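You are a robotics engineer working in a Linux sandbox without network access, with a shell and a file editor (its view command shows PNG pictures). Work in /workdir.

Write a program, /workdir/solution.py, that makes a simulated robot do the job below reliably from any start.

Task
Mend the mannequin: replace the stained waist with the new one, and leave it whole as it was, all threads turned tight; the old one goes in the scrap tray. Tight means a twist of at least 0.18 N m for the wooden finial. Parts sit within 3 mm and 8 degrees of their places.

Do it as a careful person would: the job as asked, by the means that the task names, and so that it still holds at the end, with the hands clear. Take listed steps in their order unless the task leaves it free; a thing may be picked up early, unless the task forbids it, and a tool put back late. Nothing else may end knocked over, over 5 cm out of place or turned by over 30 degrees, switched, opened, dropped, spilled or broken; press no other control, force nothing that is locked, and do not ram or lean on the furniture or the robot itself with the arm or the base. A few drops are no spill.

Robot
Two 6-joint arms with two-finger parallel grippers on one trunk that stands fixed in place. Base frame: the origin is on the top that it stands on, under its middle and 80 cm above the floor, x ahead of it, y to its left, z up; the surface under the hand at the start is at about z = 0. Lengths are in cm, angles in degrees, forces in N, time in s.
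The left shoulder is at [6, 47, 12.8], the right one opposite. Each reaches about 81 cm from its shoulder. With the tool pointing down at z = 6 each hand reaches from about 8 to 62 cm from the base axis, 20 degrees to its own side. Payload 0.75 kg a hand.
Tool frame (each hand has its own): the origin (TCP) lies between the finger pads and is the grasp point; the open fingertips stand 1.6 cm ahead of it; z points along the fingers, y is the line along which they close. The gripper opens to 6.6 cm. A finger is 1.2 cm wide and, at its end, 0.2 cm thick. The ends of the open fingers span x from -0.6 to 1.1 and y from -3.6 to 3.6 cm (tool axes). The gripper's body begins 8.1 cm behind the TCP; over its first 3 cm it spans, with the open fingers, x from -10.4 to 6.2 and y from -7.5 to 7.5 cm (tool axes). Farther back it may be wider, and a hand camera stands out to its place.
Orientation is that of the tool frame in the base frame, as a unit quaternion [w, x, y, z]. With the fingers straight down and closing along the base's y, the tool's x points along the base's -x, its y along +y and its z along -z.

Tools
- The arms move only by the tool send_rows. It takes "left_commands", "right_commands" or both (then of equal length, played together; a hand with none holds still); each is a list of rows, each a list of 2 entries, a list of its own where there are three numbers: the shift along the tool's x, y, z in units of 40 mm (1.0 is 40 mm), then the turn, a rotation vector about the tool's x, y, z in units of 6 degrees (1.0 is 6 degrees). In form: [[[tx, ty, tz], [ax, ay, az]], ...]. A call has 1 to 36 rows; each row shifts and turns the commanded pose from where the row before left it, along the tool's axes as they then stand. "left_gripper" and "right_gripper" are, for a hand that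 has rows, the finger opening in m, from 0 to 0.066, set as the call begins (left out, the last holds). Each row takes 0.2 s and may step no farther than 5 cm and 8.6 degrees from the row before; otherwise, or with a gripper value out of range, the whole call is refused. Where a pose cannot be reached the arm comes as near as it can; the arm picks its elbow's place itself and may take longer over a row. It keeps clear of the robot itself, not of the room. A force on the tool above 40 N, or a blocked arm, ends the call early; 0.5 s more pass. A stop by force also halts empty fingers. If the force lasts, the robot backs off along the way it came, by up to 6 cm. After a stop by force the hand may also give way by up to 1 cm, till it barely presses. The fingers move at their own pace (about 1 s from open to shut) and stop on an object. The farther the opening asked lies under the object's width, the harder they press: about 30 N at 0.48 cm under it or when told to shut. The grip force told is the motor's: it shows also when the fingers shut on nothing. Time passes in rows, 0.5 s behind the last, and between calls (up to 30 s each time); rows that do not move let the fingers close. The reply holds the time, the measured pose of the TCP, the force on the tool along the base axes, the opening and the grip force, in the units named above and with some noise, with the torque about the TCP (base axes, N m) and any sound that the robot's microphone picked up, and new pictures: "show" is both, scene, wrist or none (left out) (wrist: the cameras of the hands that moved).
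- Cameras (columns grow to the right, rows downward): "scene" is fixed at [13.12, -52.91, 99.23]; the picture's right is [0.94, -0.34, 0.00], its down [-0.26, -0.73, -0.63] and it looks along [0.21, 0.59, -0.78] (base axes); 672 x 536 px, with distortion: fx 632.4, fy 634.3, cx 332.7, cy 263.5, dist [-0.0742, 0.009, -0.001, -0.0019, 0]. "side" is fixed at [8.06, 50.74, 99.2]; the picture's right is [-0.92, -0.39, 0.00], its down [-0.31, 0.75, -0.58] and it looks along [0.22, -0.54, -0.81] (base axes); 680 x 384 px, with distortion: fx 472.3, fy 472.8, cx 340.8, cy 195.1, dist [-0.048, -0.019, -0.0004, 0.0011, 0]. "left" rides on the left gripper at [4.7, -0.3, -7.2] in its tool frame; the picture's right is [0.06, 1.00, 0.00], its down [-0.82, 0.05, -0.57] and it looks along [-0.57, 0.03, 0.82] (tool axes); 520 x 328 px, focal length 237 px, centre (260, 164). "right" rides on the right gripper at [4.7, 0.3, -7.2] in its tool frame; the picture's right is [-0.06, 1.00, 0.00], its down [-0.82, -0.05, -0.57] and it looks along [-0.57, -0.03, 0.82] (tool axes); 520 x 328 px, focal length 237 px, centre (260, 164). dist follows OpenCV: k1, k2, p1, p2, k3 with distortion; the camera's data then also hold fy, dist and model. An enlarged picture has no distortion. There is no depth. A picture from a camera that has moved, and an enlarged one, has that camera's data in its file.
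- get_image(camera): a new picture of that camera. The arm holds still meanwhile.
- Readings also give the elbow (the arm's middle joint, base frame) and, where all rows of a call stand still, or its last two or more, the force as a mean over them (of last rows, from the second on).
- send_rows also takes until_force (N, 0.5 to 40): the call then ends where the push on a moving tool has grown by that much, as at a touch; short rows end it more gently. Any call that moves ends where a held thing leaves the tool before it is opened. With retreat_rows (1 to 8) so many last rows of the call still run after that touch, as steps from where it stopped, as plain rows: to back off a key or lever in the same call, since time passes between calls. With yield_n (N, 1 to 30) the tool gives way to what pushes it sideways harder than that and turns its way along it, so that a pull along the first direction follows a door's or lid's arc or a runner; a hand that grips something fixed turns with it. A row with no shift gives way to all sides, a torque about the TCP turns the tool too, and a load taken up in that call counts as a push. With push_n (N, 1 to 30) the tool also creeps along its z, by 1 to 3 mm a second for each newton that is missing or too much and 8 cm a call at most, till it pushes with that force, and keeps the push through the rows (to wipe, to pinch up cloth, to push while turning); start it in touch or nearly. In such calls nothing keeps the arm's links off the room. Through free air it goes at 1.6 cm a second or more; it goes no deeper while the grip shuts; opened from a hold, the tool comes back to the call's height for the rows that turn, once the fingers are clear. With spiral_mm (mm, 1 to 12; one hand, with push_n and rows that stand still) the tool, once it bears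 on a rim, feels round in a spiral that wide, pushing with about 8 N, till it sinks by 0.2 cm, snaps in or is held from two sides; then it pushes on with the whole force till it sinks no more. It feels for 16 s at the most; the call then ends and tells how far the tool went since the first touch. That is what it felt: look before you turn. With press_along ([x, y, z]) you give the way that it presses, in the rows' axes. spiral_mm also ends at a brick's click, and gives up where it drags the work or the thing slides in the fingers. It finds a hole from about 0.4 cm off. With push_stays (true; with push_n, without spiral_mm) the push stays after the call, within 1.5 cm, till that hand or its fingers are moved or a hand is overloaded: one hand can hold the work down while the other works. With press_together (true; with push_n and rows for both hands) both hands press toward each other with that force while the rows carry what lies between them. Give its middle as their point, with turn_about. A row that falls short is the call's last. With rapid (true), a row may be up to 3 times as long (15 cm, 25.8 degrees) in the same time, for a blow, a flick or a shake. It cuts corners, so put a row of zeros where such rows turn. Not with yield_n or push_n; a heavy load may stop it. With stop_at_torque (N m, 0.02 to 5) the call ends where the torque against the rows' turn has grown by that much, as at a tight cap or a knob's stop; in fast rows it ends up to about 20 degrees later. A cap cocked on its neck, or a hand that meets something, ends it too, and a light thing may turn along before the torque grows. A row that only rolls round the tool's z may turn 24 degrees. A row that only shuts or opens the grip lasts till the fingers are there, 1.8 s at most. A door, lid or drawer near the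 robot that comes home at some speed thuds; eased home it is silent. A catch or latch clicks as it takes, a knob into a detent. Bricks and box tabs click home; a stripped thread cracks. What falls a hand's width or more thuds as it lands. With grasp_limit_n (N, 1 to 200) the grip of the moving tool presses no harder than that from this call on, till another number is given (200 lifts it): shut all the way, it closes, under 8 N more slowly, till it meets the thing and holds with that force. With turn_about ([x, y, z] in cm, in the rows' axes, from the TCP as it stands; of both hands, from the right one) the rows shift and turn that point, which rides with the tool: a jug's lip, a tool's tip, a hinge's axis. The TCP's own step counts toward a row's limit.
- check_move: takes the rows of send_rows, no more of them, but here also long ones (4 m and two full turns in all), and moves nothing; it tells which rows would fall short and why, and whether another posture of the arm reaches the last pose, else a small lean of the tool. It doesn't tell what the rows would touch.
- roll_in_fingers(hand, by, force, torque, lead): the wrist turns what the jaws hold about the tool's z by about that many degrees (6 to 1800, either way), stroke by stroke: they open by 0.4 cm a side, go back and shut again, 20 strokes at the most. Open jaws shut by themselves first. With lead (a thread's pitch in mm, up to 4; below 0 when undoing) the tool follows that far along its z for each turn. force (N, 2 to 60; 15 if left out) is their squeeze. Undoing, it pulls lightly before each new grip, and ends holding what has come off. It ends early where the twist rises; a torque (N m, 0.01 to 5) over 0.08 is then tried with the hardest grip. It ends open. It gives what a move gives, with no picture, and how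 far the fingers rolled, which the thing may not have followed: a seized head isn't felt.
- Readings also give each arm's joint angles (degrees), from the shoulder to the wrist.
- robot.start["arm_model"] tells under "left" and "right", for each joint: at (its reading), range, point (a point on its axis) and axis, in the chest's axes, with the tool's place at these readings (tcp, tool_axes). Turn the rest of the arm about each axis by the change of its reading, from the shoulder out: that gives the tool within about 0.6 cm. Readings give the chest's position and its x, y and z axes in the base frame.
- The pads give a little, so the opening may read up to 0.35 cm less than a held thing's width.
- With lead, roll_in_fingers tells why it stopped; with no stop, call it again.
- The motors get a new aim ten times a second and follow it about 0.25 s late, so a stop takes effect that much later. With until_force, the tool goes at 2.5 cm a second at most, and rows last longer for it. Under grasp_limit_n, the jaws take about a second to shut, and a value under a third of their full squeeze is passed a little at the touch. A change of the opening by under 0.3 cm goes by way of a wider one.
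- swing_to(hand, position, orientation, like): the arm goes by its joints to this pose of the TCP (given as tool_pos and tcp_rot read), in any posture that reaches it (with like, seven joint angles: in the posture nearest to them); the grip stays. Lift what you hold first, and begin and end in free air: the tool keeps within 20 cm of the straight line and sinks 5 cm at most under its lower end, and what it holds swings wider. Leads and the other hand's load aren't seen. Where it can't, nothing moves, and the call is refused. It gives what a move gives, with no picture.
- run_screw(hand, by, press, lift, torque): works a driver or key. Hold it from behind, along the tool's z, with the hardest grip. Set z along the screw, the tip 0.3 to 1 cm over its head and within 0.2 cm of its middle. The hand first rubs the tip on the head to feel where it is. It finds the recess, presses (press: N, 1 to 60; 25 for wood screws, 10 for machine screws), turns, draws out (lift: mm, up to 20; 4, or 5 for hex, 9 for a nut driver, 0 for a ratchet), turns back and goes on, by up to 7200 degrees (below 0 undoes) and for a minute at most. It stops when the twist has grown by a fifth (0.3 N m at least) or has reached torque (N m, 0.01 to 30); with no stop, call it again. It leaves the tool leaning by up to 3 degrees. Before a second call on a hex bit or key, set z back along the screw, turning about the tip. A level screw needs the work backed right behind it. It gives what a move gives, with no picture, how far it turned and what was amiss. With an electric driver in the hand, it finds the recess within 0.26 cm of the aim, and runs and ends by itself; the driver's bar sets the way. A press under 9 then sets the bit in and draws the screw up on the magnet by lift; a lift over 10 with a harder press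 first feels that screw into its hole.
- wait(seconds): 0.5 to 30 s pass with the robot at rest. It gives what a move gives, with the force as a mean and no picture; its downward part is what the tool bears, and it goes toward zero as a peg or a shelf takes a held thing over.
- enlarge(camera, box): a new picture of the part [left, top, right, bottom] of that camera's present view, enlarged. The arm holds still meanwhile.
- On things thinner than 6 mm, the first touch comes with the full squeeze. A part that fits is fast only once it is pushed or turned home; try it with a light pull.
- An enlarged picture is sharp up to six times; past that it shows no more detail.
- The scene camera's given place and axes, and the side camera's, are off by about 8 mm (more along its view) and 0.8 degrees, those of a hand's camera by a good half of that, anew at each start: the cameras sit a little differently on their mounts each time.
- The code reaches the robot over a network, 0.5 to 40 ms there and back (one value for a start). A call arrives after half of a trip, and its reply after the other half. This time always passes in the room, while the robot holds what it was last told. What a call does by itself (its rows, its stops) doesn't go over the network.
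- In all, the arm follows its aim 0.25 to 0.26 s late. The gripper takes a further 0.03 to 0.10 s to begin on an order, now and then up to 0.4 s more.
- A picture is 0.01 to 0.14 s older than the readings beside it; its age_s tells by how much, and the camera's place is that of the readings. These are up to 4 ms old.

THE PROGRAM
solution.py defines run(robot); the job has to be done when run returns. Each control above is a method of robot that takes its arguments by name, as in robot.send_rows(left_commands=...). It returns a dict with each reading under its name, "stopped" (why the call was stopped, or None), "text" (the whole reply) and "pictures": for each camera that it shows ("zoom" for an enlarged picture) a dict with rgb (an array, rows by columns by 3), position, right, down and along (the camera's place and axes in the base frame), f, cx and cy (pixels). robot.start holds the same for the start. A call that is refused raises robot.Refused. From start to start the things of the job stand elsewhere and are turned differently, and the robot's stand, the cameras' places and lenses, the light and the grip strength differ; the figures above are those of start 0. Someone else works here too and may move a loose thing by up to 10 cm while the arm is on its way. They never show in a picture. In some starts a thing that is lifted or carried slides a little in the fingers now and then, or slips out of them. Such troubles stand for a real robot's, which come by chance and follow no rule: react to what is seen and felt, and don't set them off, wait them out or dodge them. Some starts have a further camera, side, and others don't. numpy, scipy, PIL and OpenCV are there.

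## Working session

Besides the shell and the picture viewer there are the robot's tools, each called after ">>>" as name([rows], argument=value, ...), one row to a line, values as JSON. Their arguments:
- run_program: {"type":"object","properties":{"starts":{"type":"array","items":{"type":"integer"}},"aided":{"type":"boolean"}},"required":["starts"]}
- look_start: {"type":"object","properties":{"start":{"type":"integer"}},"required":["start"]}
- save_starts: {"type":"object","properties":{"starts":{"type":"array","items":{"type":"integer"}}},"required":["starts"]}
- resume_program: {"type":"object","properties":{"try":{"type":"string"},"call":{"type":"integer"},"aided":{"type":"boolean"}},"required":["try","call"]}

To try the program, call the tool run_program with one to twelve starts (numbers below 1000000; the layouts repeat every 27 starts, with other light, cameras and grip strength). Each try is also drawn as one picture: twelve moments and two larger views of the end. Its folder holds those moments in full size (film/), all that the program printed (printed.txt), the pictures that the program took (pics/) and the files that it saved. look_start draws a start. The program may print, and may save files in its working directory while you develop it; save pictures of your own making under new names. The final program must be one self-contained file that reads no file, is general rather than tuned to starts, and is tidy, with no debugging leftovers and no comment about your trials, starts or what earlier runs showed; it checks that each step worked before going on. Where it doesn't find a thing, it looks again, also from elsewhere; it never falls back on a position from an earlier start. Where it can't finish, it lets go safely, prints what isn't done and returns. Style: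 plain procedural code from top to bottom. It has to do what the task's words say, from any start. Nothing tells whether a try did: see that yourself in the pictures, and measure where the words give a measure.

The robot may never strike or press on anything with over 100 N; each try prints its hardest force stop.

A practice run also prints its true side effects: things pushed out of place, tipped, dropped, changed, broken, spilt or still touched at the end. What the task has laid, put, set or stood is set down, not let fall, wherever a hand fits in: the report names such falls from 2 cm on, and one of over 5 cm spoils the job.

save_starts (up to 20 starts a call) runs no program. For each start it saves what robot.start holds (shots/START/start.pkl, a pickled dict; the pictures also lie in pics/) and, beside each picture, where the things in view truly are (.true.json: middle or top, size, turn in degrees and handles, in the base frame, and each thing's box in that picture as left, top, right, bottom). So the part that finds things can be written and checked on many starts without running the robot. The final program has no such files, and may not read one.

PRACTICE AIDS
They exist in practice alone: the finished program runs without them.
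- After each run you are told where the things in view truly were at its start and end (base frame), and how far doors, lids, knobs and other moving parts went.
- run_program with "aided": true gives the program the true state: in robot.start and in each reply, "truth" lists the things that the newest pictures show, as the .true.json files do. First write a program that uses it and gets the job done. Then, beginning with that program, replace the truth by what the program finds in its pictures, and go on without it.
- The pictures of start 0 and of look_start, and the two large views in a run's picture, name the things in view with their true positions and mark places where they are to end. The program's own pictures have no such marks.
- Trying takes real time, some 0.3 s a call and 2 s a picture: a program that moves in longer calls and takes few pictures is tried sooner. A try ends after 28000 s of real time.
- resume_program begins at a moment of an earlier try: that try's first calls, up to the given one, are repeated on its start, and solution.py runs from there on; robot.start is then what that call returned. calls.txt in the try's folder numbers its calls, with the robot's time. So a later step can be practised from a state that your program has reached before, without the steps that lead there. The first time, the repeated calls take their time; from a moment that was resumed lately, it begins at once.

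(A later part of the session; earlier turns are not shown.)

```bash
cd /workdir && sed -n 331,760p solution.py
```

```text
    rays = points[:, None] + steps[..., None] * unit(eye - points)[:, None]
    result = np.zeros(len(points), bool)
    for shape, frame in screens:
        if "rings" in shape:
            result |= contains(shape, carry(inverse(frame), rays), 0.03).any(1)
        elif "opening" in shape:
            x, y, z = np.moveaxis(carry(inverse(frame), rays), -1, 0)
            back, out = FINGERTIP + 0.1 - z, np.abs(y) - shape["opening"] / 2
            result |= ((back > 0) & (np.abs(x) < 0.8 + 0.45 * back) & (out > 0) & (out < 0.6 + 0.5 * back)).any(1)
    return result


def body_lines(view, body, frame, others=(), spacing=None):
    """The visible lines of a body (shapes with their poses in it), in the body's frame."""
    eye = view["frame"][:3, 3]
    own = [(shape, frame @ place) for shape, place in body]
    spacing = spacing or max(0.1, 5 / pixels_per_cm(view, own[-1][1][:3, 3]))
    points, directions, kinds, owners = [], [], [], []
    for index, (shape, place) in enumerate(body):
        point, direction, kind = shape_lines(shape, carry(inverse(frame @ place), eye), spacing)
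        points.append(carry(place, point))
        directions.append(direction @ place[:3, :3].T)
        kinds.append(kind)
        owners.append(np.full(len(kind), index))
    points, directions, kinds, owners = map(np.concatenate, (points, directions, kinds, owners))
    placed = carry(frame, points)
    keep = in_picture(view, project(view, placed), 4)
    keep &= np.abs(np.sum(directions @ frame[:3, :3].T * unit(placed - eye), 1)) < 0.97
    keep[keep] = ~hidden(placed[keep], eye, own + list(others))
    return points[keep], directions[keep], kinds[keep].astype(int), owners[keep]


def line_pixels(view, frame, points, directions):
    pixels = project(view, carry(frame, points))
    tangents = unit(project(view, carry(frame, points + 0.01 * directions)) - pixels)
    return pixels, tangents


def line_evidence(view, pixels, tangents, kinds, scale, reach):
    """How strongly (0 to 1) each line shows at each half-pixel offset across it."""
    widths = {SEAM: max(1.3, 0.075 * scale), TAPE: max(1.6, 0.19 * scale)}
    pad = max(12, int(2 * max(widths.values())) + 5)
    offsets = np.arange(-2 * reach - pad, 2 * reach + pad + 1) / 2
    normals = tangents[:, ::-1] * [1, -1]
    grid = pixels[:, None] + offsets[None, :, None] * normals[:, None]
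    profile = sum(sample(view["rgb"], grid + k * tangents[:, None]) for k in (-2, -1, 0, 1, 2)) / 5
    profile = cv2.GaussianBlur(profile, (7, 1), 1.0)
    rise = (np.roll(profile, -2, 1) - np.roll(profile, 2, 1)) / cv2.GaussianBlur(profile, (41, 1), 9.0)
    rise, profile = np.linalg.norm(rise @ PLANES * [1, 1.6, 1.6], axis=-1), np.log(profile) @ PLANES
    strength = rise / np.where(kinds == CREASE, 0.08, 0.11)[:, None]
    for kind, limit in ((SEAM, 0.07), (TAPE, 0.45)):
        flank = int(round(2 * widths[kind]))
        light = cv2.blur(profile[..., 0], (flank // 4 * 2 + 1, 1))
        left, right = np.roll(light, flank, 1) - light, np.roll(light, -flank, 1) - light
        dip = np.minimum((left + right) / 2, 1.6 * np.minimum(left, right))
        strength = np.where((kinds == kind)[:, None], np.maximum(dip, 0) / limit, strength)
    strength = np.where(in_picture(view, grid, 1), strength, 0)
    return offsets[pad:-pad], normals, strength[:, pad:-pad]


def line_peaks(offsets, strength):
    """The four best places of each line, to a fraction of a pixel, and their worth."""
    left, middle, right = strength[:, :-2], strength[:, 1:-1], strength[:, 2:]
    peak = np.where((middle > left) & (middle >= right), middle, 0)
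    shift = np.clip(0.25 * (left - right) / np.minimum(left - 2 * middle + right, -1e-6), -0.25, 0.25)
    best = np.argsort(-peak, 1)[:, :4]
    peak = np.take_along_axis(peak, best, 1)
    return np.take_along_axis(offsets[1:-1] + shift, best, 1), peak ** 2 / (1 + peak ** 2)


def refine(views, body, frame, prior, spread, pivot, others=(), reaches=(8, 5, 3)):
    """Draws the body's lines onto those in the views; gives the pose, the share of lines met and the covariance.

    The pose is held to the prior by the spread (cm and degrees) about the pivot, a point of the body."""
    for reach in reaches:
        centre = carry(frame, pivot)
        slopes, places, worth, noise = [], [], [], []
        for view in views:
            points, directions, kinds, _ = body_lines(view, body, frame, others)
            if len(points) < 8:
                continue
            scale = pixels_per_cm(view, carry(frame, points.mean(0)))
            pixels, tangents = line_pixels(view, frame, points, directions)
            offsets, normals, strength = line_evidence(view, pixels, tangents, kinds, scale, reach + 1)
            place, value = line_peaks(offsets, strength)
            moved = [project(view, carry(stepped(frame, 0.01 * axis, centre), points)) for axis in np.eye(6)]
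            slopes.append(np.stack([np.sum((m - pixels) * normals, 1) / 0.01 for m in moved], 1))
            places.append(place)
            worth.append(value)
            noise.append(np.full(len(points), 0.45 + 0.012 * scale))
        if not slopes:
            return frame, 0.0, None
        slopes, places, worth, noise = map(np.concatenate, (slopes, places, worth, noise))
        away = np.concatenate([centre - carry(prior, pivot), turn_of(frame[:3, :3] @ prior[:3, :3].T)])
        stiffness, step = np.diag(1 / np.square(spread)), np.zeros(6)
        for width in np.geomspace(reach / 2, reach / 6, 7):
            width = np.maximum(width, noise)
            misses = places - (slopes @ step)[:, None]
            votes = worth * np.exp(-0.5 * (misses / width[:, None]) ** 2)
            total = votes.sum(1) + 1e-9
            weights = total / (total + 0.25) / (3 * width) ** 2
            pull = slopes.T @ (weights * (votes * misses).sum(1) / total) - stiffness @ (away + step)
            covariance = np.linalg.inv(slopes.T @ (weights[:, None] * slopes) + stiffness)
            step += covariance @ pull
        frame = stepped(frame, step, centre)
    misses = places - (slopes @ step)[:, None]
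    return frame, float((worth * np.exp(-0.5 * (misses / (1.5 * noise[:, None])) ** 2)).max(1).mean()), covariance


def table_white(view):
    """The colour of the bare table top, as this camera shows it."""
    x, y = np.meshgrid(np.arange(8.0, 56), np.arange(-60.0, 60))
    pixels = project(view, np.stack([x, y, 0 * x], -1))
    values = sample(view["planes"], pixels)[in_picture(view, pixels)]
    values = values[values[:, 0] > np.percentile(values[:, 0], 45)]
    return np.median(values[values[:, 0] <= np.percentile(values[:, 0], 85)], 0)


def colour_map(view, colour):
    """How well (0 to 1) each pixel has this colour."""
    values = cv2.GaussianBlur(view["planes"], (0, 0), 0.8) - view["white"]
    low, high = np.array(COLOURS[colour], np.float32).T
    inside = np.minimum(values - low, high - values) / np.float32([0.3, 0.06, 0.04]) + 0.5
    return np.clip(inside.min(-1), 0, 1).astype(np.float32)


def line_maps(view, scale, kinds):
    """For each kind of line and each of eight directions, how strongly it shows at each pixel."""
    def slope(image, dx, dy):
        return cv2.Sobel(image, cv2.CV_32F, dx, dy, ksize=3, scale=1 / (8 if dx + dy == 1 else 4))

    maps = {}
    for kind in kinds:
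        blur = {SEAM: max(0.8, 0.045 * scale), TAPE: max(1.0, 0.1 * scale)}.get(kind, max(0.8, 0.03 * scale))
        image = cv2.GaussianBlur(view["planes"] * np.float32([1, 1.6, 1.6]), (0, 0), blur)
        size = np.hypot(blur, 0.7)
        if kind == EDGE:
            gx, gy = slope(image, 1, 0), slope(image, 0, 1)
            xx, xy, yy = (np.sum(product, -1) for product in (gx * gx, gx * gy, gy * gy))
        else:
            gx, gy, xx, xy, yy = (slope(image[..., 0], *order) for order in ((1, 0), (0, 1), (2, 0), (1, 1), (0, 2)))
        for direction in range(8):
            c, s = float(np.cos(direction * np.pi / 8)), float(np.sin(direction * np.pi / 8))
            across, along = s * s * xx - 2 * s * c * xy + c * c * yy, c * c * xx + 2 * s * c * xy + s * s * yy
            if kind == EDGE:
                strength = (np.sqrt(np.abs(across)) - 1.5 * np.sqrt(np.abs(along))) * size / 0.035
            else:
                strength = (across - np.abs(along)) * size ** 2 - np.abs(c * gy - s * gx) * size
                strength /= 0.025 if kind == SEAM else 0.2
            strength = np.maximum(strength, 0).astype(np.float32) ** 2
            maps[kind, direction] = strength / (1 + strength)
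    return maps


def body_patches(view, body, frame, others):
    """Points spread over the visible surface of a body, in its frame, and their colours."""
    eye, points, colours = view["frame"][:3, 3], [np.zeros((0, 3))], []
    angles = np.arange(0.2, 6.3, 0.45)
    for shape, place in body:
        if "rings" in shape and "colour" in shape:
            rings = shape["rings"]
            heights = np.linspace(rings[0, 0], rings[-1, 0], 7)[1:-1:2]
            level, angle = np.meshgrid(np.interp(heights, rings[:, 0], np.arange(len(rings))), angles)
            shown = facing(shape, level, angle, carry(inverse(frame @ place), eye)) > 0.25
            found = [surface(shape, level[shown], angle[shown])]
            for end, sign in ((0, -1), (len(rings) - 1, 1)):
                if "seams" in shape and sign * (carry(inverse(frame @ place), eye)[2] - rings[end, 0]) > 3:
                    found.append(surface(shape, end, angles) * [0.75, 0.75, 1])
            points.append(carry(place, np.concatenate(found)))
            colours += [shape["colour"]] * len(points[-1])
    points = np.concatenate(points)
    keep = ~hidden(carry(frame, points), eye, [(shape, frame @ place) for shape, place in body] + list(others))
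    return points[keep], np.array(colours)[keep]


def search(view, body, priors, spread, pivot, others=(), tries=40):
    """Slides the body over the whole range of each prior; gives the best poses with their priors."""
    scale = pixels_per_cm(view, carry(priors[0], pivot))
    sets = [body_lines(view, body, prior, others) for prior in priors]
    extent = max([np.ptp(lines[0], axis=0).max() for lines in sets if len(lines[0])], default=0)
    if extent == 0:
        return []
    shrink = min(1.0, 70 / (extent * scale))
    reach = int(np.clip(3 * max(spread[:3]) * scale * shrink, 4, 60))
    cell = int(round(2 / shrink)) | 1
    size = tuple(int(n) for n in np.round(view["size"] * shrink))
    ratio = np.array(size) / view["size"]

    def coarse(image, widen):
        image = cv2.dilate(image, np.ones((cell, cell))) if widen else image
        image = cv2.resize(image, size, interpolation=cv2.INTER_AREA)
        if widen:
            image = cv2.GaussianBlur(image, (0, 0), 0.7) - 0.6 * cv2.GaussianBlur(image, (0, 0), 6)
        return cv2.copyMakeBorder(image, *[2 * reach + 1] * 4, cv2.BORDER_CONSTANT, value=0 if widen else 0.3)

    kinds = {EDGE} | {kind for lines in sets for kind in lines[2] if kind != CREASE}
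    maps = {key: coarse(image, True) for key, image in line_maps(view, scale, kinds).items()}
    maps.update({(colour, 0): 0.5 * coarse(colour_map(view, colour), False)
                 for colour in {shape["colour"] for shape, _ in body if "colour" in shape}})
    shifts = np.arange(-reach, reach + 1)
    shifts = np.stack(np.meshgrid(shifts, shifts), -1) / (scale * shrink) @ view["frame"][:3, :2].T
    generator, found = np.random.default_rng(0), []
    for prior, (points, directions, kinds, _) in zip(priors, sets):
        if len(points) < 20:
            continue
        chosen = generator.permutation(len(points))[:200]
        points, directions, kinds = points[chosen], directions[chosen], np.where(kinds == CREASE, EDGE, kinds)[chosen]
        patches, colours = body_patches(view, body, prior, others)
        weights = np.r_[np.full(len(points), 1 / len(points)), np.full(len(patches), 1 / max(1, len(patches)))]
        for attempt in range(tries):
            step = generator.normal(size=6) * spread * (attempt > 0)
            step[:3] = (step[:3] @ view["frame"][:3, 2]) * view["frame"][:3, 2]
            frame = stepped(prior, step, carry(prior, pivot))
            pixels, tangents = line_pixels(view, frame, points, directions)
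            keys = list(zip(kinds, np.round(np.arctan2(*tangents.T[::-1]) * 8 / np.pi).astype(int) % 8))
            keys += [(colour, 0) for colour in colours]
            pixels = np.concatenate([pixels, project(view, carry(frame, patches))])
            cells = np.round((pixels + 0.5) * ratio - 0.5).astype(int) + reach + 1
            cells = np.clip(cells, 0, np.array(size) + 2 * reach + 1)
            score = np.sum(((shifts + step[:3]) / spread[:3]) ** 2, -1) + np.sum((step[3:] / spread[3:]) ** 2)
            score *= -0.006
            for key, (u, v), weight in zip(keys, cells, weights):
                score += weight * maps[key][v:v + 2 * reach + 1, u:u + 2 * reach + 1]
            best = np.unravel_index(np.argmax(score), score.shape)
            found.append((score[best], shifted(frame, shifts[best]), prior))
    found.sort(key=lambda entry: -entry[0])
    return [(frame, prior, 1 / shrink) for _, frame, prior in found]


def locate(views, body, priors, spread, pivot, others=(), tries=40, rivals=3):
    """The pose of the body that suits the views best, near one of the priors, with its score and covariance."""
    spread, pivot, best, started = np.array(spread, float), np.array(pivot, float), (priors[0], 0.0, None), []
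    probes = pivot + 3 * np.r_[np.eye(3), -np.eye(3)]
    for frame, prior, cell in search(views[0], body, priors, spread, pivot, others, tries):
        if any(np.abs(carry(frame, probes) - carry(other, probes)).max() < 0.5 for other in started):
            continue
        started.append(frame)
        reaches = (int(2.5 * cell) + 4, int(1.5 * cell) + 3, int(0.7 * cell) + 3, 3)
        best = max(best, refine(views, body, frame, prior, spread, pivot, others, reaches), key=lambda fit: fit[1])
        if len(started) == rivals:
            break
    return best


# ---------------------------------------------------------------- the arms' geometry

SIDE = {"left": 1, "right": -1}
UPPER_ARM, FOREARM, HAND = np.array([5.955, 30.0]), 30.0, 20.0
STRETCH = 60.2  # the farthest that the wrist goes from the shoulder
PAD = np.array([0.47, 0, 0.96])
JOINT_LOW = np.array([-170, -100, 20, -168, 10, -168])
JOINT_HIGH = np.array([170, 67, 155, 168, 122, 168])


def shoulder_of(hand):
    return np.array([6.0, 47.0 * SIDE[hand], 12.8])


def arm_chain(hand, joints):
    """The elbow, the wrist and the tool's pose at these joint angles."""
    base = turn([0, 0, joints[0]])
    elbow = shoulder_of(hand) + base @ turn([0, joints[1], 0]) @ [UPPER_ARM[0], 0, UPPER_ARM[1]]
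    forearm = base @ turn([0, joints[1] + joints[2], 0])
    wrist = elbow + FOREARM * forearm[:, 2]
    axes = forearm @ turn([0, 0, joints[3]]) @ turn([0, joints[4], 0]) @ turn([0, 0, joints[5]])
    return elbow, wrist, pose(wrist + HAND * axes[:, 2], axes)


def joints_for(hand, tool):
    """The joint angles for a tool pose, with the elbow up and the wrist not flipped, or None."""
    reach = tool[:3, 3] - HAND * tool[:3, 2] - shoulder_of(hand)
    out, span, upper = np.hypot(*reach[:2]), np.linalg.norm(reach), np.linalg.norm(UPPER_ARM)
    cosine = (span ** 2 - upper ** 2 - FOREARM ** 2) / (2 * upper * FOREARM)
    if abs(cosine) >= 1:
        return None
    bend, crank = np.arccos(cosine), np.arctan2(*UPPER_ARM)
    slope = np.arctan2(out, reach[2]) - np.arctan2(FOREARM * np.sin(bend), upper + FOREARM * cosine)
    first = [heading(reach), np.degrees(slope - crank), np.degrees(bend + crank)]
    wrist = (turn([0, 0, first[0]]) @ turn([0, first[1] + first[2], 0])).T @ tool[:3, :3]
    return np.array(first + [heading(wrist[:, 2]), np.degrees(np.arccos(np.clip(wrist[2, 2], -1, 1))),
                             heading([-wrist[2, 0], wrist[2, 1]])])


def tool_pose(place, bearing, lean):
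    """The tool with its pads at the place, leaning from straight down toward the bearing, its camera below."""
    return pose(place, turn([0, 0, bearing]) @ turn([0, 180 - lean, 0])) @ pose(-PAD)


def backed(tool, distance):
    return tool @ pose([0, 0, -distance])


# ---------------------------------------------------------------- moving the arms

ARMS = {}
USUAL_SAG = np.array([0, -0.5, 0, 0, 0, 0])
JOINT_FRICTION = np.array([0.15, 0.6, 0.3, 0.15, 0.25, 0.15])
JOINT_PLAY = np.array([0.15, 0.12, 0.2, 0.5, 0.4, 0.5])
ERROR_SPREAD = np.array([1.5, 1.5, 1.5, 3, 2, 3, 1.5, 1.5, 0.3])
ERROR_DRIFT = np.array([0.05, 0.05, 0.05, 0.15, 0.15, 0.15, 0.05, 0.05, 0.05])
FULLY_OPEN = 6.6


def note(reply):
    for hand, arm in ARMS.items():
        if hand + "_tool_pos" in reply:
            w, x, y, z = reply[hand + "_tcp_rot"]
            arm["read"] = pose(reply[hand + "_tool_pos"], Rotation.from_quat([x, y, z, w]).as_matrix())
            arm["joints"] = joints_for(hand, arm["read"])
            arm["opening"] = reply[hand + "_grip_width"]
            arm["force"] = np.array(reply[hand + "_contact_force"])
            arm["torque"] = np.array(reply[hand + "_ft_torque"])
    return reply


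def set_up_arms(robot):
    """An arm's error is what its six joints (degrees) and its foot (cm) differ by from the readings."""
    for hand, side in SIDE.items():
        axes = [[0.06 * side, -0.8118, -0.5808], [0.9982, 0.049 * side, 0.0344 * side], [0, -0.5818, 0.8133]]
        ARMS[hand] = {"mount": pose([4.94, -0.3 * side, -7.3], Rotation.from_matrix(axes).as_matrix()),
                      "white": table_white(view_of(robot.start["pictures"][hand])),
                      "sag": USUAL_SAG, "error": np.zeros(9), "doubt": np.diag(ERROR_SPREAD ** 2),
                      "held": None, "barred": []}
    note(robot.start)
    for arm in ARMS.values():
        arm["aim"] = arm["read"]


def tool_of(hand, change=0):
    """Where the tool truly is, as far as the arm's error is known."""
    error = ARMS[hand]["error"] + change
    return shifted(arm_chain(hand, ARMS[hand]["joints"] + error[:6])[2], error[6:])


def posture_for(hand, tool):
    """The joint readings at which the tool truly has this pose, or None."""
    error = ARMS[hand]["error"]
    joints = joints_for(hand, shifted(tool, -error[6:]))
    return None if joints is None else joints - error[:6]


def within_reach(hand, tool):
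    """The pose, drawn in toward the shoulder as far as the arm is too short for it."""
    reach = backed(tool, HAND)[:3, 3] - ARMS[hand]["error"][6:] - shoulder_of(hand)
    return shifted(tool, -unit(reach) * max(0, np.linalg.norm(reach) - STRETCH))


def send(robot, hand, aims, **options):
    """Sends the hand's command through these poses; gives the reason if it was stopped."""
    arm, rows, last = ARMS[hand], [], ARMS[hand]["aim"]
    for aim in aims:
        for following in between(last, aim, 4.9, 8.5):
            step = inverse(last) @ following
            shift, angles = step[:3, 3].round(2), turn_of(step[:3, :3]).round(2)  # as finely as the robot takes them
            rows.append([(shift / 4).tolist(), (angles / 6).tolist()])
            last = last @ pose(shift, turn(angles))
    for first in range(0, len(rows), 36):
        reply = note(robot.send_rows(**{hand + "_commands": rows[first:first + 36]}, **options))
        stopped = "out of reach" if "out of reach" in reply["text"] else reply["stopped"]
        if stopped:
            arm["aim"] = arm["read"]
            if "left the tool" in stopped:
                arm["held"] = None
                raise Setback("a part slipped out of the fingers")
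            return stopped
    arm["aim"] = last
    return None


def check_aim(hand):
    """In free air the command lies close to the reading; if it seems not to, the robot has changed it by itself."""
    arm = ARMS[hand]
    aimed = joints_for(hand, arm["aim"])
    if aimed is None or np.abs(aimed - arm["joints"] - USUAL_SAG).max() > 2.5:
        arm["aim"], arm["sag"] = arm_chain(hand, arm["joints"] + USUAL_SAG)[2], USUAL_SAG


def follow(robot, hand, path, learn=True, **options):
    """Plays a path of joint angles, each joint's command leading by as much as friction holds it back."""
    arm = ARMS[hand]
    if any(joints is None for joints in path):
        return "out of reach"
    angles = np.array([arm["joints"]] + path)
    steps = np.diff(angles, axis=0)
    travelled = np.abs(angles[1:] - angles[np.maximum(np.arange(len(steps)) - 2, 0)])
    leads = arm["sag"] + JOINT_FRICTION * np.sign(steps) * np.clip(travelled / JOINT_PLAY, 0, 1)
    commands = list(angles[1:] + leads)
    commands[-1:] = [commands[-1] - share * steps[-1] for share in (0.4, 0.15, 0.04, 0)]
    stopped = send(robot, hand, [arm_chain(hand, command)[2] for command in commands], **options)
    if stopped == "out of reach":
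        arm["barred"].append(path[-1])
    if learn and not stopped:
        arm["sag"] = np.clip(arm["sag"] + 0.7 * (path[-1] - arm["joints"]), -5, 5)
    return stopped


def expect_free(stopped):
    if stopped:
        raise Setback("the arm was stopped: " + stopped)


def glide(robot, hand, goal, step=1.5, learn=True):
    """Moves the tool in a straight line."""
    expect_free(follow(robot, hand, [posture_for(hand, tool) for tool in between(tool_of(hand), goal, step)], learn))


def settle(robot, hand, goal, step=1.5, within=0.15):
    """Moves the tool in a straight line and corrects it till it is there."""
    for _ in range(3):
        glide(robot, hand, goal, step)
        if np.all(gap(tool_of(hand), goal) < [within, 7 * within]):
            break


def set_grip(robot, hand, opening, force=200):
    send(robot, hand, [ARMS[hand]["aim"]], **{hand + "_gripper": opening / 100}, grasp_limit_n=force)


# ---------------------------------------------------------------- where things are, and room for the arms

THINGS = {}  # the poses of what stands on the table
STACK = {}  # the heights of the parts on the stand's post
TABLE_GRID = (85, 50)
TABLE = np.array([(7.0 + column, row - 42.0, 0.0) for row, column in np.ndindex(TABLE_GRID)])
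PARKING = np.all((np.abs(TABLE - [34, 0, 0]) <= [16, 32, 0]) & (TABLE % 2 == 0), 1)
TRUNK = {"blocks": [(0, 0, 50, 4.5, 4.5, 50), (0, 0, 6, 6, 6, 6), (6, 47, 8, 11, 11, 8), (6, -47, 8, 11, 11, 8)]}
FRONT_LIMIT = 57
HAND_BALLS = np.array([(0.5, 3.6, 0.7, 0.8), (0.5, -3.6, 0.7, 0.8), (0.3, 4.4, -2, 1.5), (0.3, -4.4, -2, 1.5),
                       (0, 5, -5.5, 2), (0, -5, -5.5, 2), (4.9, 0, -7.6, 1.5), (3, 0, -10.5, 2.5),
                       (0, 5.3, -9.8, 2.3), (0, -5.3, -9.8, 2.3), (0, 0, -10.5, 3), (-5, 0, -10.3, 2.3),
```

```bash
cd /workdir && sed -n 761,1070p solution.py
```

```text
                       (-8.5, 0, -10.2, 2.1), (0, 0, -15, 3.5)])
GRIP_HEIGHT = {"finial": 1.1, "neck": 1.25, "shoulder": 1.25, "bust": 2.9, "stained waist": 2.4, "new waist": 2.4}
ROUND = ("finial", "neck")
HOVER = 8
FLIP = upright(0, 0, 0, 180)


def frame_of(name):
    return THINGS[name] if name in THINGS else shifted(THINGS["stand"], STACK[name] * UP)


def forget(name):
    THINGS.pop(name, None)
    STACK.pop(name, None)


def body_of(name, without=None):
    """A thing as shapes with their poses in it; the stand counts with the parts on it."""
    if name != "stand":
        return [(SHAPES[name], np.eye(4))]
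    top = max(height + SHAPES[part]["size"][2] for part, height in STACK.items())
    return [(shape, np.eye(4)) for shape in post_above(top) + [SHAPES["base"]]] + [
        (SHAPES[part], pose(height * UP)) for part, height in STACK.items() if part != without]


def solids(without=None):
    """The shapes of all known things but one, with their poses."""
    return [(shape, frame @ place) for name, frame in THINGS.items() if name != without
            for shape, place in body_of(name, without)]


def obstacles(without=None):
    blocks = [(inverse(frame @ pose(block[:3])), block[3:])
              for shape, frame in solids(without) + [(TRUNK, np.eye(4))] for block in shape["blocks"]]
    return tuple(map(np.array, zip(*blocks)))


def distances(points, blocks):
    """How far each point lies from the nearest block."""
    frames, halves = blocks
    local = np.abs(np.einsum("bij,pj->pbi", frames[:, :3, :3], points) + frames[:, :3, 3])
    radius = halves[:, :2].min(1)
    aside = np.linalg.norm(np.maximum(local[..., :2] - halves[:, :2] + radius[:, None], 0), axis=-1) - radius
    above = local[..., 2] - halves[:, 2]
    return np.where((aside > 0) & (above > 0), np.hypot(aside, above), np.maximum(aside, above)).min(1)


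def arm_balls(hand, joints, held=None):
    """The middles and radii of balls that enclose the hand, the forearm and what is held."""
    error = ARMS[hand]["error"]
    elbow, wrist, tool = arm_chain(hand, joints + error[:6])
    balls = [np.c_[carry(tool, HAND_BALLS[:, :3]), HAND_BALLS[:, 3]],
             np.c_[np.linspace(wrist, elbow, 7), np.full(7, 4)]]
    if held:
        length, depth, height = SHAPES[held[0]]["size"]
        middles = [(x * (length - depth), 0, max(height / 2, depth - 0.5)) for x in (-1, 0, 1)]
        balls.append(np.c_[carry(tool @ held[1], middles), np.full(3, depth + 0.3)])
    balls = np.concatenate(balls)
    return balls[:, :3] + error[6:], balls[:, 3]


def room(hand, joints, blocks, held=None):
    """The least distance of the arm, and of what it holds, from the things and the table."""
    points, radii = arm_balls(hand, joints, held)
    return min((distances(points, blocks) - radii).min(), (points[:, 2] - radii)[2:].min(),
               (FRONT_LIMIT + 0.3 * points[:, 2] - points[:, 0] - radii).min())


def leeway(joints):
    """How many degrees the joints have left to their limits."""
    return -1 if joints is None else np.minimum(joints - JOINT_LOW, JOINT_HIGH - joints).min()


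def ease(hand, tools, blocks, held=None):
    """How comfortably (up to 30) the arm takes all these tool poses; 0 if it cannot."""
    postures = []
    for tool in tools:
        postures.append(posture_for(hand, tool))
        if leeway(postures[-1]) <= 0 or any(np.abs(postures[-1] - other).max() < 10 for other in ARMS[hand]["barred"]):
            return 0
    least = min(room(hand, joints, blocks, held) for joints in postures)
    return 0 if least < 0.3 else min(20, *map(leeway, postures)) * min(1.5, 0.5 + least / 2)


def best_pose(hands, tools):
    """The hand and the pose that it takes most comfortably; the earlier poses are preferred."""
    blocks = obstacles()
    choices = [(min(15, ease(hand, [tool], blocks, ARMS[hand]["held"])), hand, tool)
               for tool in tools for hand in hands]
    best = max(choices, key=lambda choice: choice[0])
    if best[0] == 0:
        raise Setback("no pose to look from is within reach")
    return best[1:]


def strides(start, end):
    """How many rows it takes from one posture to another."""
    return np.max(np.abs(end - start) / [4, 4, 5, 7, 7, 7], -1)


def joint_path(start, end):
    return list(np.linspace(start, end, int(strides(start, end)) + 2)[1:])


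def postures_above(hand, tool):
    """Postures with the tool raised to several heights, drawn toward the shoulder where it has to be."""
    inward = unit((shoulder_of(hand) - tool[:3, 3]) * [1, 1, 0])
    found = []
    for height, least in ((20, 0), (30, 0), (40, 0), (tool[2, 3] + 4, 8), (36, 12)):
        higher = (posture_for(hand, shifted(tool, (height - tool[2, 3]) * UP + pull * inward))
                  for pull in range(least, 25, 4))
        if height > tool[2, 3]:
            found += [joints for joints in higher if leeway(joints) > 0][:1]
    return found


def is_clear(hand, start, end, blocks):
    """Whether the arm keeps its distance on the way between two postures; near a tight end less will do."""
    held, path = ARMS[hand]["held"], joint_path(start, end)
    first, last = (room(hand, joints, blocks, held) - 0.4 for joints in (start, end))
    return all(room(hand, joints, blocks, held) > min(2.5, first + 0.2 * done, last + 0.2 * (len(path) - done))
               for done, joints in enumerate(path, 1))


def travel(robot, hand, goal):
    """Takes the arm by its joints to a pose, on the shortest way that keeps clear of the things."""
    arm, side, blocks, end = ARMS[hand], SIDE[hand], obstacles(), posture_for(hand, goal)
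    if end is None:
        raise Setback("a pose is out of reach")
    stops = postures_above(hand, tool_of(hand)) + postures_above(hand, goal)
    stops += [joints_for(hand, tool_pose([x, y * side, z], bearing * side, 30))
              for x in (16, 26, 38) for y in (14, 30) for z in (24, 38) for bearing in (-35, -90)]
    stops = [joints for joints in stops if leeway(joints) > 0 and room(hand, joints, blocks, arm["held"]) > 2]
    stops = np.array([arm["joints"], end] + stops)
    lengths = strides(stops[:, None], stops[None]) + 2
    while True:
        following = dijkstra(lengths, indices=1, return_predecessors=True)[1]
        if following[0] < 0:
            arm["barred"].append(end)
            raise Setback("there is no free way for the " + hand + " arm")
        legs = [(0, following[0])]
        while legs[-1][1] != 1:
            legs.append((legs[-1][1], following[legs[-1][1]]))
        blocked = [(i, j) for i, j in legs if not is_clear(hand, stops[i], stops[j], blocks)]
        if not blocked:
            break
        for i, j in blocked:
            lengths[i, j] = lengths[j, i] = np.inf
    check_aim(hand)
    expect_free(follow(robot, hand, [joints for i, j in legs for joints in joint_path(stops[i], stops[j])]))


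def rest(robot, hand):
    """Takes the arm aside, where it hides nothing."""
    goal = tool_pose([47, 57 * SIDE[hand], 14], 14 * SIDE[hand], 0)
    if gap(tool_of(hand), goal)[0] > 4:
        travel(robot, hand, goal)


def make_room_for(robot, hand):
    for other in SIDE:
        if other != hand:
            rest(robot, other)


# ---------------------------------------------------------------- choosing grips and places

def grip_point(name):
    rings, height = SHAPES[name]["rings"], GRIP_HEIGHT[name]
    return np.array([0, np.interp(height, rings[:, 0], rings[:, 3]), height])


def grips_for(name):
    """The ways to hold a part: the hand, how well the way is liked and the tool's pose in the part's frame.

    Sections are held across their depth; the round parts can be held from any side."""
    leans = {20: 0.9, 45: 0.3, 60: 0.25} if name == "finial" else {45: 1, 58: 0.93, 32: 0.93, 12: 0.83}
    bearings = range(0, 360, 45 if name in ROUND else 180)
    return [(hand, liking * (0.3 if name == "neck" and bearing % 180 else 1),
             tool_pose(grip_point(name), bearing, lean))
            for lean, liking in leans.items() for hand in SIDE for bearing in bearings]


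def over_post(frame):
    return np.linalg.norm(frame[:2, 3] - THINGS["stand"][:2, 3]) < 2


def raised(frame):
    """Where a part is clear of the post, or of its neighbours on the table."""
    height = POST_TOP + 2.5 if over_post(frame) else 7.5 + 2.5 * (1 - frame[2, 2])
    return shifted(frame, (height - frame[2, 3]) * UP)


def tipped(name, angle):
    """A part's pose on the table when it is tipped by this angle about its length."""
    frame = pose(axes=turn([angle, 0, 0]))
    return shifted(frame, -carry(frame, SHAPES[name]["size"][2] / 2 * UP) * [1, 1, 0]
                   - carry(frame, skin(SHAPES[name]))[:, 2].min() * UP)


def has_fallen(frame):
    return tilt_of(frame) > 25


def usable(grips, frame, blocks):
    """The grips by which a part can be taken from, or set at, this pose, each with its ease; the best first."""
    rated = []
    for way in grips:
        hand, liking, grip = way
        tool = frame @ grip
        tools = [tool, backed(tool, HOVER / 2), backed(tool, HOVER), between(tool, raised(frame) @ grip, 6)[0],
                 raised(frame) @ grip]
        line = np.linspace(shoulder_of(hand), frame[:3, 3], 20) - THINGS["stand"][:3, 3]
        passing = 1 if over_post(frame) else min(1, np.linalg.norm(line[:-2, :2], axis=1).min() / 15) ** 2
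        rated.append((ease(hand, tools, blocks) * passing * liking, way))
    return sorted((entry for entry in rated if entry[0] > 0), key=lambda entry: -entry[0])


def parking_places(name, near, bare):
    """Places on the bare table with room round them for the part and the fingers, the best first."""
    length = SHAPES[name]["size"][0]
    chosen = PARKING & (bare > length + 1.5)
    places = TABLE[chosen]
    around = distances(places + UP, obstacles(name)) - length
    cost = 0.15 * np.linalg.norm(places - near, axis=1) - np.minimum(around, 8) - 2 * np.minimum(bare[chosen], 6.5)
    return places[around > 1.5][np.argsort(cost[around > 1.5])]


def plan_parking(name, takes, gives, near, bare, resting=np.eye(4)):
    """A place on the table that a part can be set at by one of the takes, and taken from by one of the gives."""
    blocks, best = obstacles(name), (0, None, None)
    for place in parking_places(name, near, bare)[:100]:
        for yaw in range(0, 360, 30):
            frame = upright(*place, yaw) @ resting
            leg = usable(takes, frame, blocks)
            onward = usable(gives, frame, blocks) if leg and gives else leg
            if onward and min(leg[0][0], onward[0][0]) > best[0]:
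                best = min(leg[0][0], onward[0][0]), leg[0][1], frame
        if best[0] and best[0] > 16 * best[1][1]:
            break
    return best


def plan_leg(name, goals, bare):
    """The grip and the end pose for a part: one of the goals, or else a place on the table on the way."""
    blocks, grips = obstacles(name), grips_for(name)
    takes = usable(grips, frame_of(name), blocks)
    direct = [(min(taking, giving), way, goal) for taking, way in takes for goal in goals
              for giving, _ in usable([way], goal, blocks)]
    best = max(direct, key=lambda choice: choice[0], default=(0,))
    gives = {id(way): (rating, way) for goal in goals[:3] for rating, way in usable(grips, goal, blocks)}
    gives = sorted(gives.values(), key=lambda entry: -entry[0])
    for share in (0.6, 0.1):
        if takes and best[0] <= 6:
            firsts, seconds = ([way for rating, way in rated if rating > share * rated[0][0]]
                               for rated in (takes, gives))
            rating, way, place = plan_parking(name, firsts[:4], seconds, frame_of(name)[:3, 3], bare)
            for taking, taken in takes:
                if taken is way and min(rating, taking) > best[0]:
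                    best = min(rating, taking), way, place
    if best[0] == 0:
        raise Setback("there is no way to move the " + name)
    return best[1:]


def righting_grips(name, tilt, yaw):
    """For a part tipped about its axis at that yaw: grips to turn it, the tilt to leave it at, and grips to shift it.

    A lying section is rolled about its length till it settles the rest of the way by itself.
    All else swings by a quarter turn about the line between the pads."""
    if name in ROUND or tilt == 180:
        turning = [tool_pose(grip_point(name), yaw - 90, tilt - lean) for lean in (45, 35, 55)]
        shifting = [tool_pose(grip_point(name), yaw - 90 + aside, tilt - lean)
                    for lean in (0, 25, -25) for aside in ((0, 25, -25) if name in ROUND else (0,))]
        left_at = tilt - 90
    else:
        _, depth, height = SHAPES[name]["size"]
        top = upright(0, 0, 0, yaw) @ pose([0, depth - 1.5, height / 2], turn([-90, 0, 0]))
        turning, shifting = ([top @ tool_pose([0, 0, 0], 0, lean) for lean in leans] for leans in ((0,), (25, -25)))
        left_at = 45 if name == "shoulder" else 34
    turning, shifting = ([(hand, 1, grip @ roll) for grip in grips for roll in (np.eye(4), FLIP) for hand in SIDE]
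                         for grips in (turning, shifting))
    return turning, left_at, shifting


def plan_righting(name, bare):
    """The grip and the end pose that turn a fallen part toward upright, or lay it where that can be done."""
    frame, blocks = THINGS[name], obstacles(name)
    if tilt_of(frame) > 145:
        tilt, yaws = 180, range(90, 360, 90 if name in ROUND else 180)
    else:
        tilt, up = 90, heading(frame[2, :3]) - 90
        yaws = [up if name in ROUND else 180 * round(up / 180)]
    choices = [(yaw, *righting_grips(name, tilt, yaw)) for yaw in yaws]
    plans = [(yaw, turning, left_at, []) for yaw, turning, left_at, _ in choices]
    plans += [(yaw, shifting, tilt_of(frame), turning) for yaw, turning, _, shifting in choices]
    for least in (3, 0):
        for yaw, grips, left_at, gives in plans:
            takes = [way for rating, way in usable(grips, frame, blocks) if rating > least][:4]
            resting = tipped(name, left_at) @ upright(0, 0, 0, -yaw)
            rating, way, goal = plan_parking(name, takes, gives, frame[:3, 3], bare, resting)
            if rating > least:
                return way, goal
    raise Setback("there is no way to stand up the " + name)

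# ---------------------------------------------------------------- looking

CAMERAS = {}  # for each fixed camera, the correction to its given pose
POOR, FAIR, GOOD = 0.3, 0.42, 0.55  # shares of a thing's lines that a picture shows
LOOSE = ["tray", "stained waist", "new waist", "bust", "shoulder", "neck", "finial"]
```

```bash
cd /workdir && sed -n 1071,1396p solution.py
```

```text
TILTS = {"stand": [0], "tray": [0], "finial": [0, 88, 113], "shoulder": [0, 108, -108, 180]}  # the ways to rest


def middle_of(name):
    return (14 if name == "stand" else SHAPES[name]["size"][2] / 2) * UP


def in_hand(hand):
    """The fingers and what they hold, as solids that may hide other things."""
    arm, tool = ARMS[hand], tool_of(hand)
    held = [(SHAPES[arm["held"][0]], tool @ arm["held"][1])] if arm["held"] else []
    return [({"opening": arm["opening"]}, tool)] + held


def take_view(robot, camera):
    view = view_of(note(robot.get_image(camera=camera))["pictures"][camera])
    if camera in ARMS:
        view["frame"], view["white"] = tool_of(camera) @ ARMS[camera]["mount"], ARMS[camera]["white"]
    else:
        view["frame"] = CAMERAS[camera] @ view["frame"]
        view["white"] = table_white(view)
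    return view


def enlarged(robot, camera, view, point, radius):
    """A closer picture of what lies round a point of the camera's view."""
    middle, half = project(view, point), max(45, radius * pixels_per_cm(view, point))
    box = np.clip([middle - half, middle + half], 0, view["size"])
    picture = robot.enlarge(camera=camera, box=[int(value) for value in box.ravel()])["pictures"]["zoom"]
    return {**view_of(picture), "white": view["white"], "frame": view["frame"]}


def calibrate(robot, hand):
    """Finds how the hand's camera sits on its mount, from where it shows the fingers against the table."""
    arm, side = ARMS[hand], SIDE[hand]
    for place, bearing in (([24, 38 * side, 33], -25), ([30, 40 * side, 35], -40), ([22, 38 * side, 18], -15)):
        travel(robot, hand, tool_pose(place, bearing * side, 0))
        view = {**take_view(robot, hand), "frame": arm["mount"]}
        frame, score, _ = locate([view], [(fingers(arm["opening"]), np.eye(4))], [np.eye(4)],
                                 [0.6, 0.6, 0.6, 0.3, 0.3, 0.3], (0, 0, 0), tries=60, rivals=5)
        if score > 0.78:
            arm["mount"] = inverse(frame) @ arm["mount"]
            return
    raise Setback("the " + hand + " camera does not show its fingers")


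def likely_places(view, name):
    """The places on the table where the view shows a patch of a thing's colour and size, the best first."""
    known = np.zeros(view["size"][::-1], np.uint8)
    for shape, frame in solids(name):
        if "rings" in shape:
            pixels = project(view, carry(frame, skin(shape) * [1.1, 1.1, 1])).round().astype(np.int32)
            cv2.fillConvexPoly(known, cv2.convexHull(pixels), 1)
    circle = np.array([turn([0, 0, angle])[:, 0] for angle in range(0, 360, 15)])
    far_side = np.outer(circle @ (TABLE.mean(0) - view["frame"][:3, 3]) > 0, UP)
    worth = []
    for shape, place in body_of(name):
        if "colour" in shape:
            length, depth, height = shape["size"]
            height = height / 2 if name == "finial" else height
            colours = colour_map(view, shape["colour"]) * (1 - known)
            worth.append(0)
            for radius, weight in ((0.4 * depth, 0.3), (0.85 * depth, 0.7), (length + 0.6, -0.7)):
                pixels = project(view, TABLE[:, None] + carry(place, radius * circle + height * far_side))
                worth[-1] += weight * (sample(colours, pixels) * in_picture(view, pixels)).mean(1)
    worth, places = cv2.GaussianBlur(np.mean(worth, 0).reshape(TABLE_GRID), (0, 0), 0.8).ravel(), []
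    while worth.max() > 0.15 and len(places) < 4:
        places.append(TABLE[np.argmax(worth)])
        worth[np.linalg.norm(TABLE - places[-1], axis=1) < length + 3] = 0
    return places


def faced_by_tape(view, name, frame):
    """The pose with its front where the black tape is; None unless the view shows the tape or the plain back."""
    frame = frame @ FLIP if carry(inverse(frame), view["frame"][:3, 3])[1] > 0 else frame
    points, directions, kinds, _ = body_lines(view, body_of(name), frame, solids(name), 0.15)
    tape = kinds == TAPE
    if tape.sum() < 8:
        return None
    pixels, tangents = line_pixels(view, frame, points[tape], directions[tape])
    scale = pixels_per_cm(view, carry(frame, middle_of(name)))
    offsets, normals, strength = line_evidence(view, pixels, tangents, kinds[tape], scale, int(0.3 * scale) + 2)
    if np.median(strength.max(1)) > 0.7:
        return frame
    cloth = sample(colour_map(view, "cloth"), pixels[:, None] + offsets[:, None] * normals[:, None])
    return frame @ FLIP if np.median(cloth, 0).min() > 0.5 else None


def find_front(robot, name):
    """Looks at a broad side of a thing with a hand's camera, to tell its front from its back."""
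    frame, middle = THINGS[name], carry(THINGS[name], middle_of(name))
    tools = [tool_pose(middle, yaw_of(frame) + side + aside, lean) @ pose([5, 0, -14])
             for aside in (0, 35, -35) for lean in (35, 15) for side in (90, -90)]
    for _ in range(3):
        try:
            hand, tool = best_pose(SIDE, tools)
            tools = [other for other in tools if other is not tool]
            make_room_for(robot, hand)
            travel(robot, hand, tool)
        except Setback:
            continue
        view = take_view(robot, hand)
        seen, score, _ = locate([view], body_of(name), [frame], [1.2, 1.2, 1, 3, 3, 5], middle_of(name),
                                solids(name) + in_hand(hand))
        faced = faced_by_tape(view, name, seen) if score > POOR else None
        if faced is not None:
            THINGS[name] = frame if faced[:3, 0] @ frame[:3, 0] > 0 else frame @ FLIP
            return
    forget(name)
    raise Setback("the front of the " + name + " cannot be told from its back")


def spot(robot, camera, name):
    """Searches a camera's view for a thing, standing or lying; gives a score, its pose and the view."""
    view, best = take_view(robot, camera), (0, None, None)
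    radius, play = {"stand": (18, 1.2), "tray": (14, 2)}.get(name, (8.5, 1))
    for place in likely_places(view, name):
        close = enlarged(robot, camera, view, place + middle_of(name), radius)
        for tilt in TILTS.get(name, [0, 94, -94, 180]):
            yaws = [0] if name == "finial" and not tilt else range(0, 180 if name == "tray" else 360, 15)
            priors = [upright(*place, yaw) @ (tipped(name, tilt) if tilt else np.eye(4)) for yaw in yaws]
            loll = 1 if tilt % 180 == 0 else 6
            frame, score, _ = locate([close], body_of(name), priors, [play, play, 0.6, loll, loll, 6], middle_of(name),
                                     solids(name), tries=4, rivals=4)
            best = max(best, (score - (0.06 if tilt else 0), frame, close), key=lambda entry: entry[0])
        if best[0] > GOOD:
            break
    return best


def find(robot, name):
    """Searches the table for a thing: with the fixed cameras, then from above with the hands' cameras."""
    overviews = [(hand, [tool_pose([x, y * side, 35], bearing * side, lean) for lean in (0, 8, 16, 24)])
                 for x, y, bearing in ((17, 27, -25), (33, 32, -85)) for hand, side in SIDE.items()]
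    best = (0, None, None)
    for camera, tools in [(camera, []) for camera in CAMERAS] + overviews:
        if best[0] > (FAIR if tools else GOOD):
            break
        make_room_for(robot, camera)
        try:
            if tools:
                travel(robot, camera, best_pose([camera], tools)[1])
        except Setback:
            continue
        best = max(best, spot(robot, camera, name), key=lambda entry: entry[0])
    score, frame, close = best
    if score < 0.36:
        raise Setback("the " + name + " is nowhere to be seen")
    if not has_fallen(frame):
        faced = frame if name in ("tray", "finial", "stained waist") else faced_by_tape(close, name, frame)
        frame = levelled(frame if faced is None else faced, middle_of(name))
    lowest = carry(frame, skin(SHAPES[name]))[:, 2].min() if name in SEAT else frame[2, 3]
    sight = carry(frame, middle_of(name)) - close["frame"][:3, 3]
    THINGS[name] = shifted(frame, sight * (np.clip(lowest, 0, 1 if name in SEAT else 0) - lowest) / sight[2])
    if not has_fallen(frame) and faced is None:
        find_front(robot, name)


def register_cameras(robot):
    """Corrects the fixed cameras' poses so that they all show the stand in the same place."""
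    for camera in CAMERAS:
        stand = THINGS["stand"]
        close = enlarged(robot, camera, take_view(robot, camera), carry(stand, middle_of("stand")), 18)
        seen, score, _ = locate([close], body_of("stand"), [stand], [1.5, 1.5, 1.5, 0.6, 0.6, 1], middle_of("stand"))
        if score > POOR:
            CAMERAS[camera] = stand @ inverse(seen) @ CAMERAS[camera]


def bare_table(robot):
    """For each place on the table, how far round it the fixed cameras show nothing but the bare top."""
    make_room_for(robot, None)
    bare = np.zeros(len(TABLE), bool)
    for camera in CAMERAS:
        view = take_view(robot, camera)
        pixels, eye = project(view, TABLE[None]), view["frame"][:3, 3]
        shown = in_picture(view, pixels[0])
        for hand, arm in ARMS.items():
            points, radii = arm_balls(hand, arm["joints"])
            shown &= np.all(np.linalg.norm(np.cross(unit(TABLE - eye)[:, None], points - eye), axis=-1) > radii + 1, 1)
        bare |= shown & (sample(cv2.medianBlur(colour_map(view, "bare"), 5), pixels)[0] > 0.4)
    grid = np.pad(bare.reshape(TABLE_GRID), 1).astype(np.uint8)
    return cv2.distanceTransform(grid, cv2.DIST_L2, 5)[1:-1, 1:-1].ravel()


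def look_at_stand(robot, hand, without=None):
    """Corrects the arm's error from where its camera shows the mannequin, but for one part; gives the view."""
    arm, stand, view, tool = ARMS[hand], THINGS["stand"], take_view(robot, hand), tool_of(hand)
    slopes = np.stack([offset(tool_of(hand, 0.01 * axis), tool) / 0.01 for axis in np.eye(9)], 1)
    doubt = arm["doubt"] + np.diag(ERROR_DRIFT ** 2)
    expected = slopes @ doubt @ slopes.T
    spread = np.sqrt(np.diag(expected)) + np.repeat([0.2, 0.6], 3)
    body = body_of("stand", without)
    others = solids("stand") + in_hand(hand) + ([(SHAPES[without], frame_of(without))] if without else [])
    seen, score, noise = locate([view], body, [stand], spread, carry(inverse(stand), tool[:3, 3]), others)
    if POOR < score < 0.5 and spread[:3].max() < 1:
        elsewhere, better, _ = locate([view], body, [stand], [2.5, 2.5, 0.3, 1, 1, 8], middle_of("stand"), others,
                                      tries=80)
        if better > score + 0.04 and gap(elsewhere, seen)[0] > 1:
            raise Setback("the mannequin has been moved")
    if score <= POOR:
        raise Setback("the mannequin is not where it was")
    gain = doubt @ slopes.T @ np.linalg.inv(expected + noise + np.diag(np.repeat([0.03, 0.2], 3) ** 2))
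    arm["error"] = arm["error"] + gain @ offset(stand @ inverse(seen) @ tool, tool)
    arm["doubt"] = doubt - gain @ slopes @ doubt
    view["frame"] = stand @ inverse(seen) @ view["frame"]
    return view


def measure_height(robot, hand, name):
    """Measures how high a part sits on the post; gives its height above its seat."""
    view = look_at_stand(robot, hand, name)
    seen, score, _ = locate([view], body_of(name), [frame_of(name)], [0.06, 0.06, 0.4, 0.7, 0.7, 2], middle_of(name),
                            solids(name) + in_hand(hand))
    if score < FAIR:
        forget(name)
        raise Setback("the " + name + " is not where it was on the post")
    STACK[name] = seen[2, 3] - THINGS["stand"][2, 3]
    return STACK[name] - SEAT[name]


def look_at(robot, hand, name, spread=0.8):
    """Brings the hand's knowledge of a thing's pose up to date."""
    if name in STACK:
        look_at_stand(robot, hand)
        return
    view = take_view(robot, hand)
    seen, score, _ = locate([view], body_of(name), [THINGS[name]], np.array([1, 1, 0.8, 2, 2, 6]) * spread,
                            middle_of(name), solids(name) + in_hand(hand))
    if score < FAIR or abs(tilt_of(seen) - tilt_of(THINGS[name])) > 8:
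        forget(name)
        raise Setback("the " + name + " is not where it was")
    THINGS[name] = seen if has_fallen(seen) else levelled(seen, middle_of(name))


def look_in_hand(robot, hand):
    """Measures how the held part sits between the fingers, where it may have slid or swung; tells whether it shows."""
    arm = ARMS[hand]
    name, place = arm["held"]
    if arm["opening"] < 1:
        raise Setback("the " + name + " is not in the hand")
    view, pivot = {**take_view(robot, hand), "frame": arm["mount"]}, carry(inverse(place), PAD)
    others = [({"opening": arm["opening"]}, np.eye(4))]
    best = locate([view], body_of(name), [place], [0.3, 0.1, 0.3, 1.5, 4, 1.5], pivot, others)
    if best[1] < GOOD:
        swung = [stepped(place, np.array([0, 0, 0, 0, angle, 0]), PAD) for angle in range(-45, 46, 15)]
        wide = locate([view], body_of(name), swung, [0.8, 0.15, 0.8, 2, 6, 2], pivot, others, tries=12, rivals=5)
        best = max(best, wide, key=lambda fit: fit[1])
    if best[1] >= FAIR:
        arm["held"] = name, best[0]
    return best[1] >= FAIR


def acquaint(robot, hand):
    """Lets the arm learn its error by looking at the mannequin from two sides, first from afar."""
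    arm, place = ARMS[hand], THINGS["stand"][:3, 3]
    arm["doubt"], looks = np.diag(ERROR_SPREAD ** 2), 0
    make_room_for(robot, hand)
    for side, asides in ((1, (35, 50, 20)), (-1, (35, 50, 20)), (1, (0, 15, -15)), (-1, (65, 50, 80))):
        bearings = heading(place - shoulder_of(hand)) + side * np.array(asides)
        distance, height, leans = (10, 22, (32, 45, 20)) if looks else (15, 27, (20, 10, 32))
        tools = [tool_pose(place + turn([0, 0, bearing]) @ [-distance, 0, height], bearing, lean)
                 for lean in leans for bearing in bearings]
        try:
            travel(robot, hand, best_pose([hand], tools)[1])
            look_at_stand(robot, hand)
            looks += 1
        except Setback:
            continue
        if looks == 2:
            return
    raise Setback("the " + hand + " camera does not show the mannequin")


def find_stand(robot):
    """Finds the stand, and brings the cameras and the arms into agreement about its place."""
    before = THINGS.get("stand")
    find(robot, "stand")
    if before is None:
        register_cameras(robot)
    elif np.all(gap(THINGS["stand"], before) < [1, 4]):
        THINGS["stand"] = before
    for hand in SIDE:
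        acquaint(robot, hand)


def find_on_post(robot, name):
    """Looks whether a part is on the post, above the others."""
    top = max(height + SHAPES[part]["size"][2] for part, height in STACK.items())
    if name not in SEAT or abs(top - SEAT[name]) > 1:
        return False
    priors = [shifted(THINGS["stand"], height * UP) for height in np.arange(SEAT[name], POST_TOP, 0.8)]
    for camera in CAMERAS:
        close = enlarged(robot, camera, take_view(robot, camera), carry(THINGS["stand"], 20 * UP), 13)
        seen, score, _ = locate([close], body_of(name), priors, [0.2, 0.2, 0.3, 1, 1, 2], middle_of(name), solids(),
                                tries=4)
        if score > FAIR and np.linalg.norm(seen[:2, 3] - THINGS["stand"][:2, 3]) < 0.8:
            STACK[name] = seen[2, 3] - THINGS["stand"][2, 3]
            return True
    return False


def sits_backward(robot, name):
    """Whether the fixed cameras agree that a section on the post has its front to the back."""
    verdicts = []
    for camera in CAMERAS:
        close = enlarged(robot, camera, take_view(robot, camera), carry(frame_of(name), middle_of(name)), 8.5)
        seen, score, _ = locate([close], body_of("stand"), [THINGS["stand"]], [0.4, 0.4, 0.4, 0.6, 0.6, 1],
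                                middle_of("stand"))
        faced = faced_by_tape(close, name, seen @ pose(STACK[name] * UP)) if score > POOR else None
        verdicts += [] if faced is None else [faced[:3, 0] @ seen[:3, 0] < 0]
    return bool(verdicts) and all(verdicts)


def take_stock(robot):
    """Searches for all that is missing from its place; gives the map of the bare table."""
    bare = bare_table(robot)
    for name in LOOSE:
        if name in THINGS and bare[np.argmin(np.linalg.norm(TABLE - THINGS[name][:3, 3], axis=1))] > 1.1:
            forget(name)
    for name in LOOSE:
        if name not in THINGS and name not in STACK and not find_on_post(robot, name):
            find(robot, name)
    return bare

# ---------------------------------------------------------------- taking and setting parts
```

```bash
cd /workdir && sed -i '1i\\' dev/p6_look.py && sed -i '1i\\' dev/p7_job.py && ./build.sh && python3 - <<'E'
import ast,re
t=open('solution.py').read(); ast.parse(t)
L=t.split('\n')
print(len(L),max(map(len,L)))
for i,l in enumerate(L):
    if l.startswith('# -----'): print(i,[L[i-3]!='',L[i-2]=='',L[i-1]==''],l[66:])
print([w for w in('open(','pickle','truth','say(','TRUTH') if w in t])
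E
diff solution.py v/final_027.py; cp solution.py v/final_034.py; python3 -m pyflakes solution.py 2>&1 | head -3
```

```text
1808 119
19 [True, True, True]  poses (4 x 4, cm and degrees)
100 [True, True, True]  the things' shapes
199 [True, True, True]  pictures
241 [True, True, True]  what a shape looks like
574 [True, True, True]  the arms' geometry
622 [True, True, True]  moving the arms
748 [True, True, True]  where things are, and room for the arms
925 [True, True, True]  choosing grips and places
1066 [True, True, True]  looking
1396 [True, True, True]  taking and setting parts
1585 [True, True, True]  the finial's thread
1696 [True, True, True]  the job
[]
1066d1065
< 
1396d1394
< 
1676c1674
<     """Turns the finial down its thread, then tightens it till three strokes in a row end on the torque."""
---
>     """Turns the finial down its thread, then tightens it till two strokes in a row end on the torque."""
1689,1690c1687,1688
<     while stops[-3:] != [True] * 3:
<         if len(stops) == 20:
---
>     while stops[-2:] != [True, True]:
>         if len(stops) == 16:
python3.13: No module named pyflakes
```

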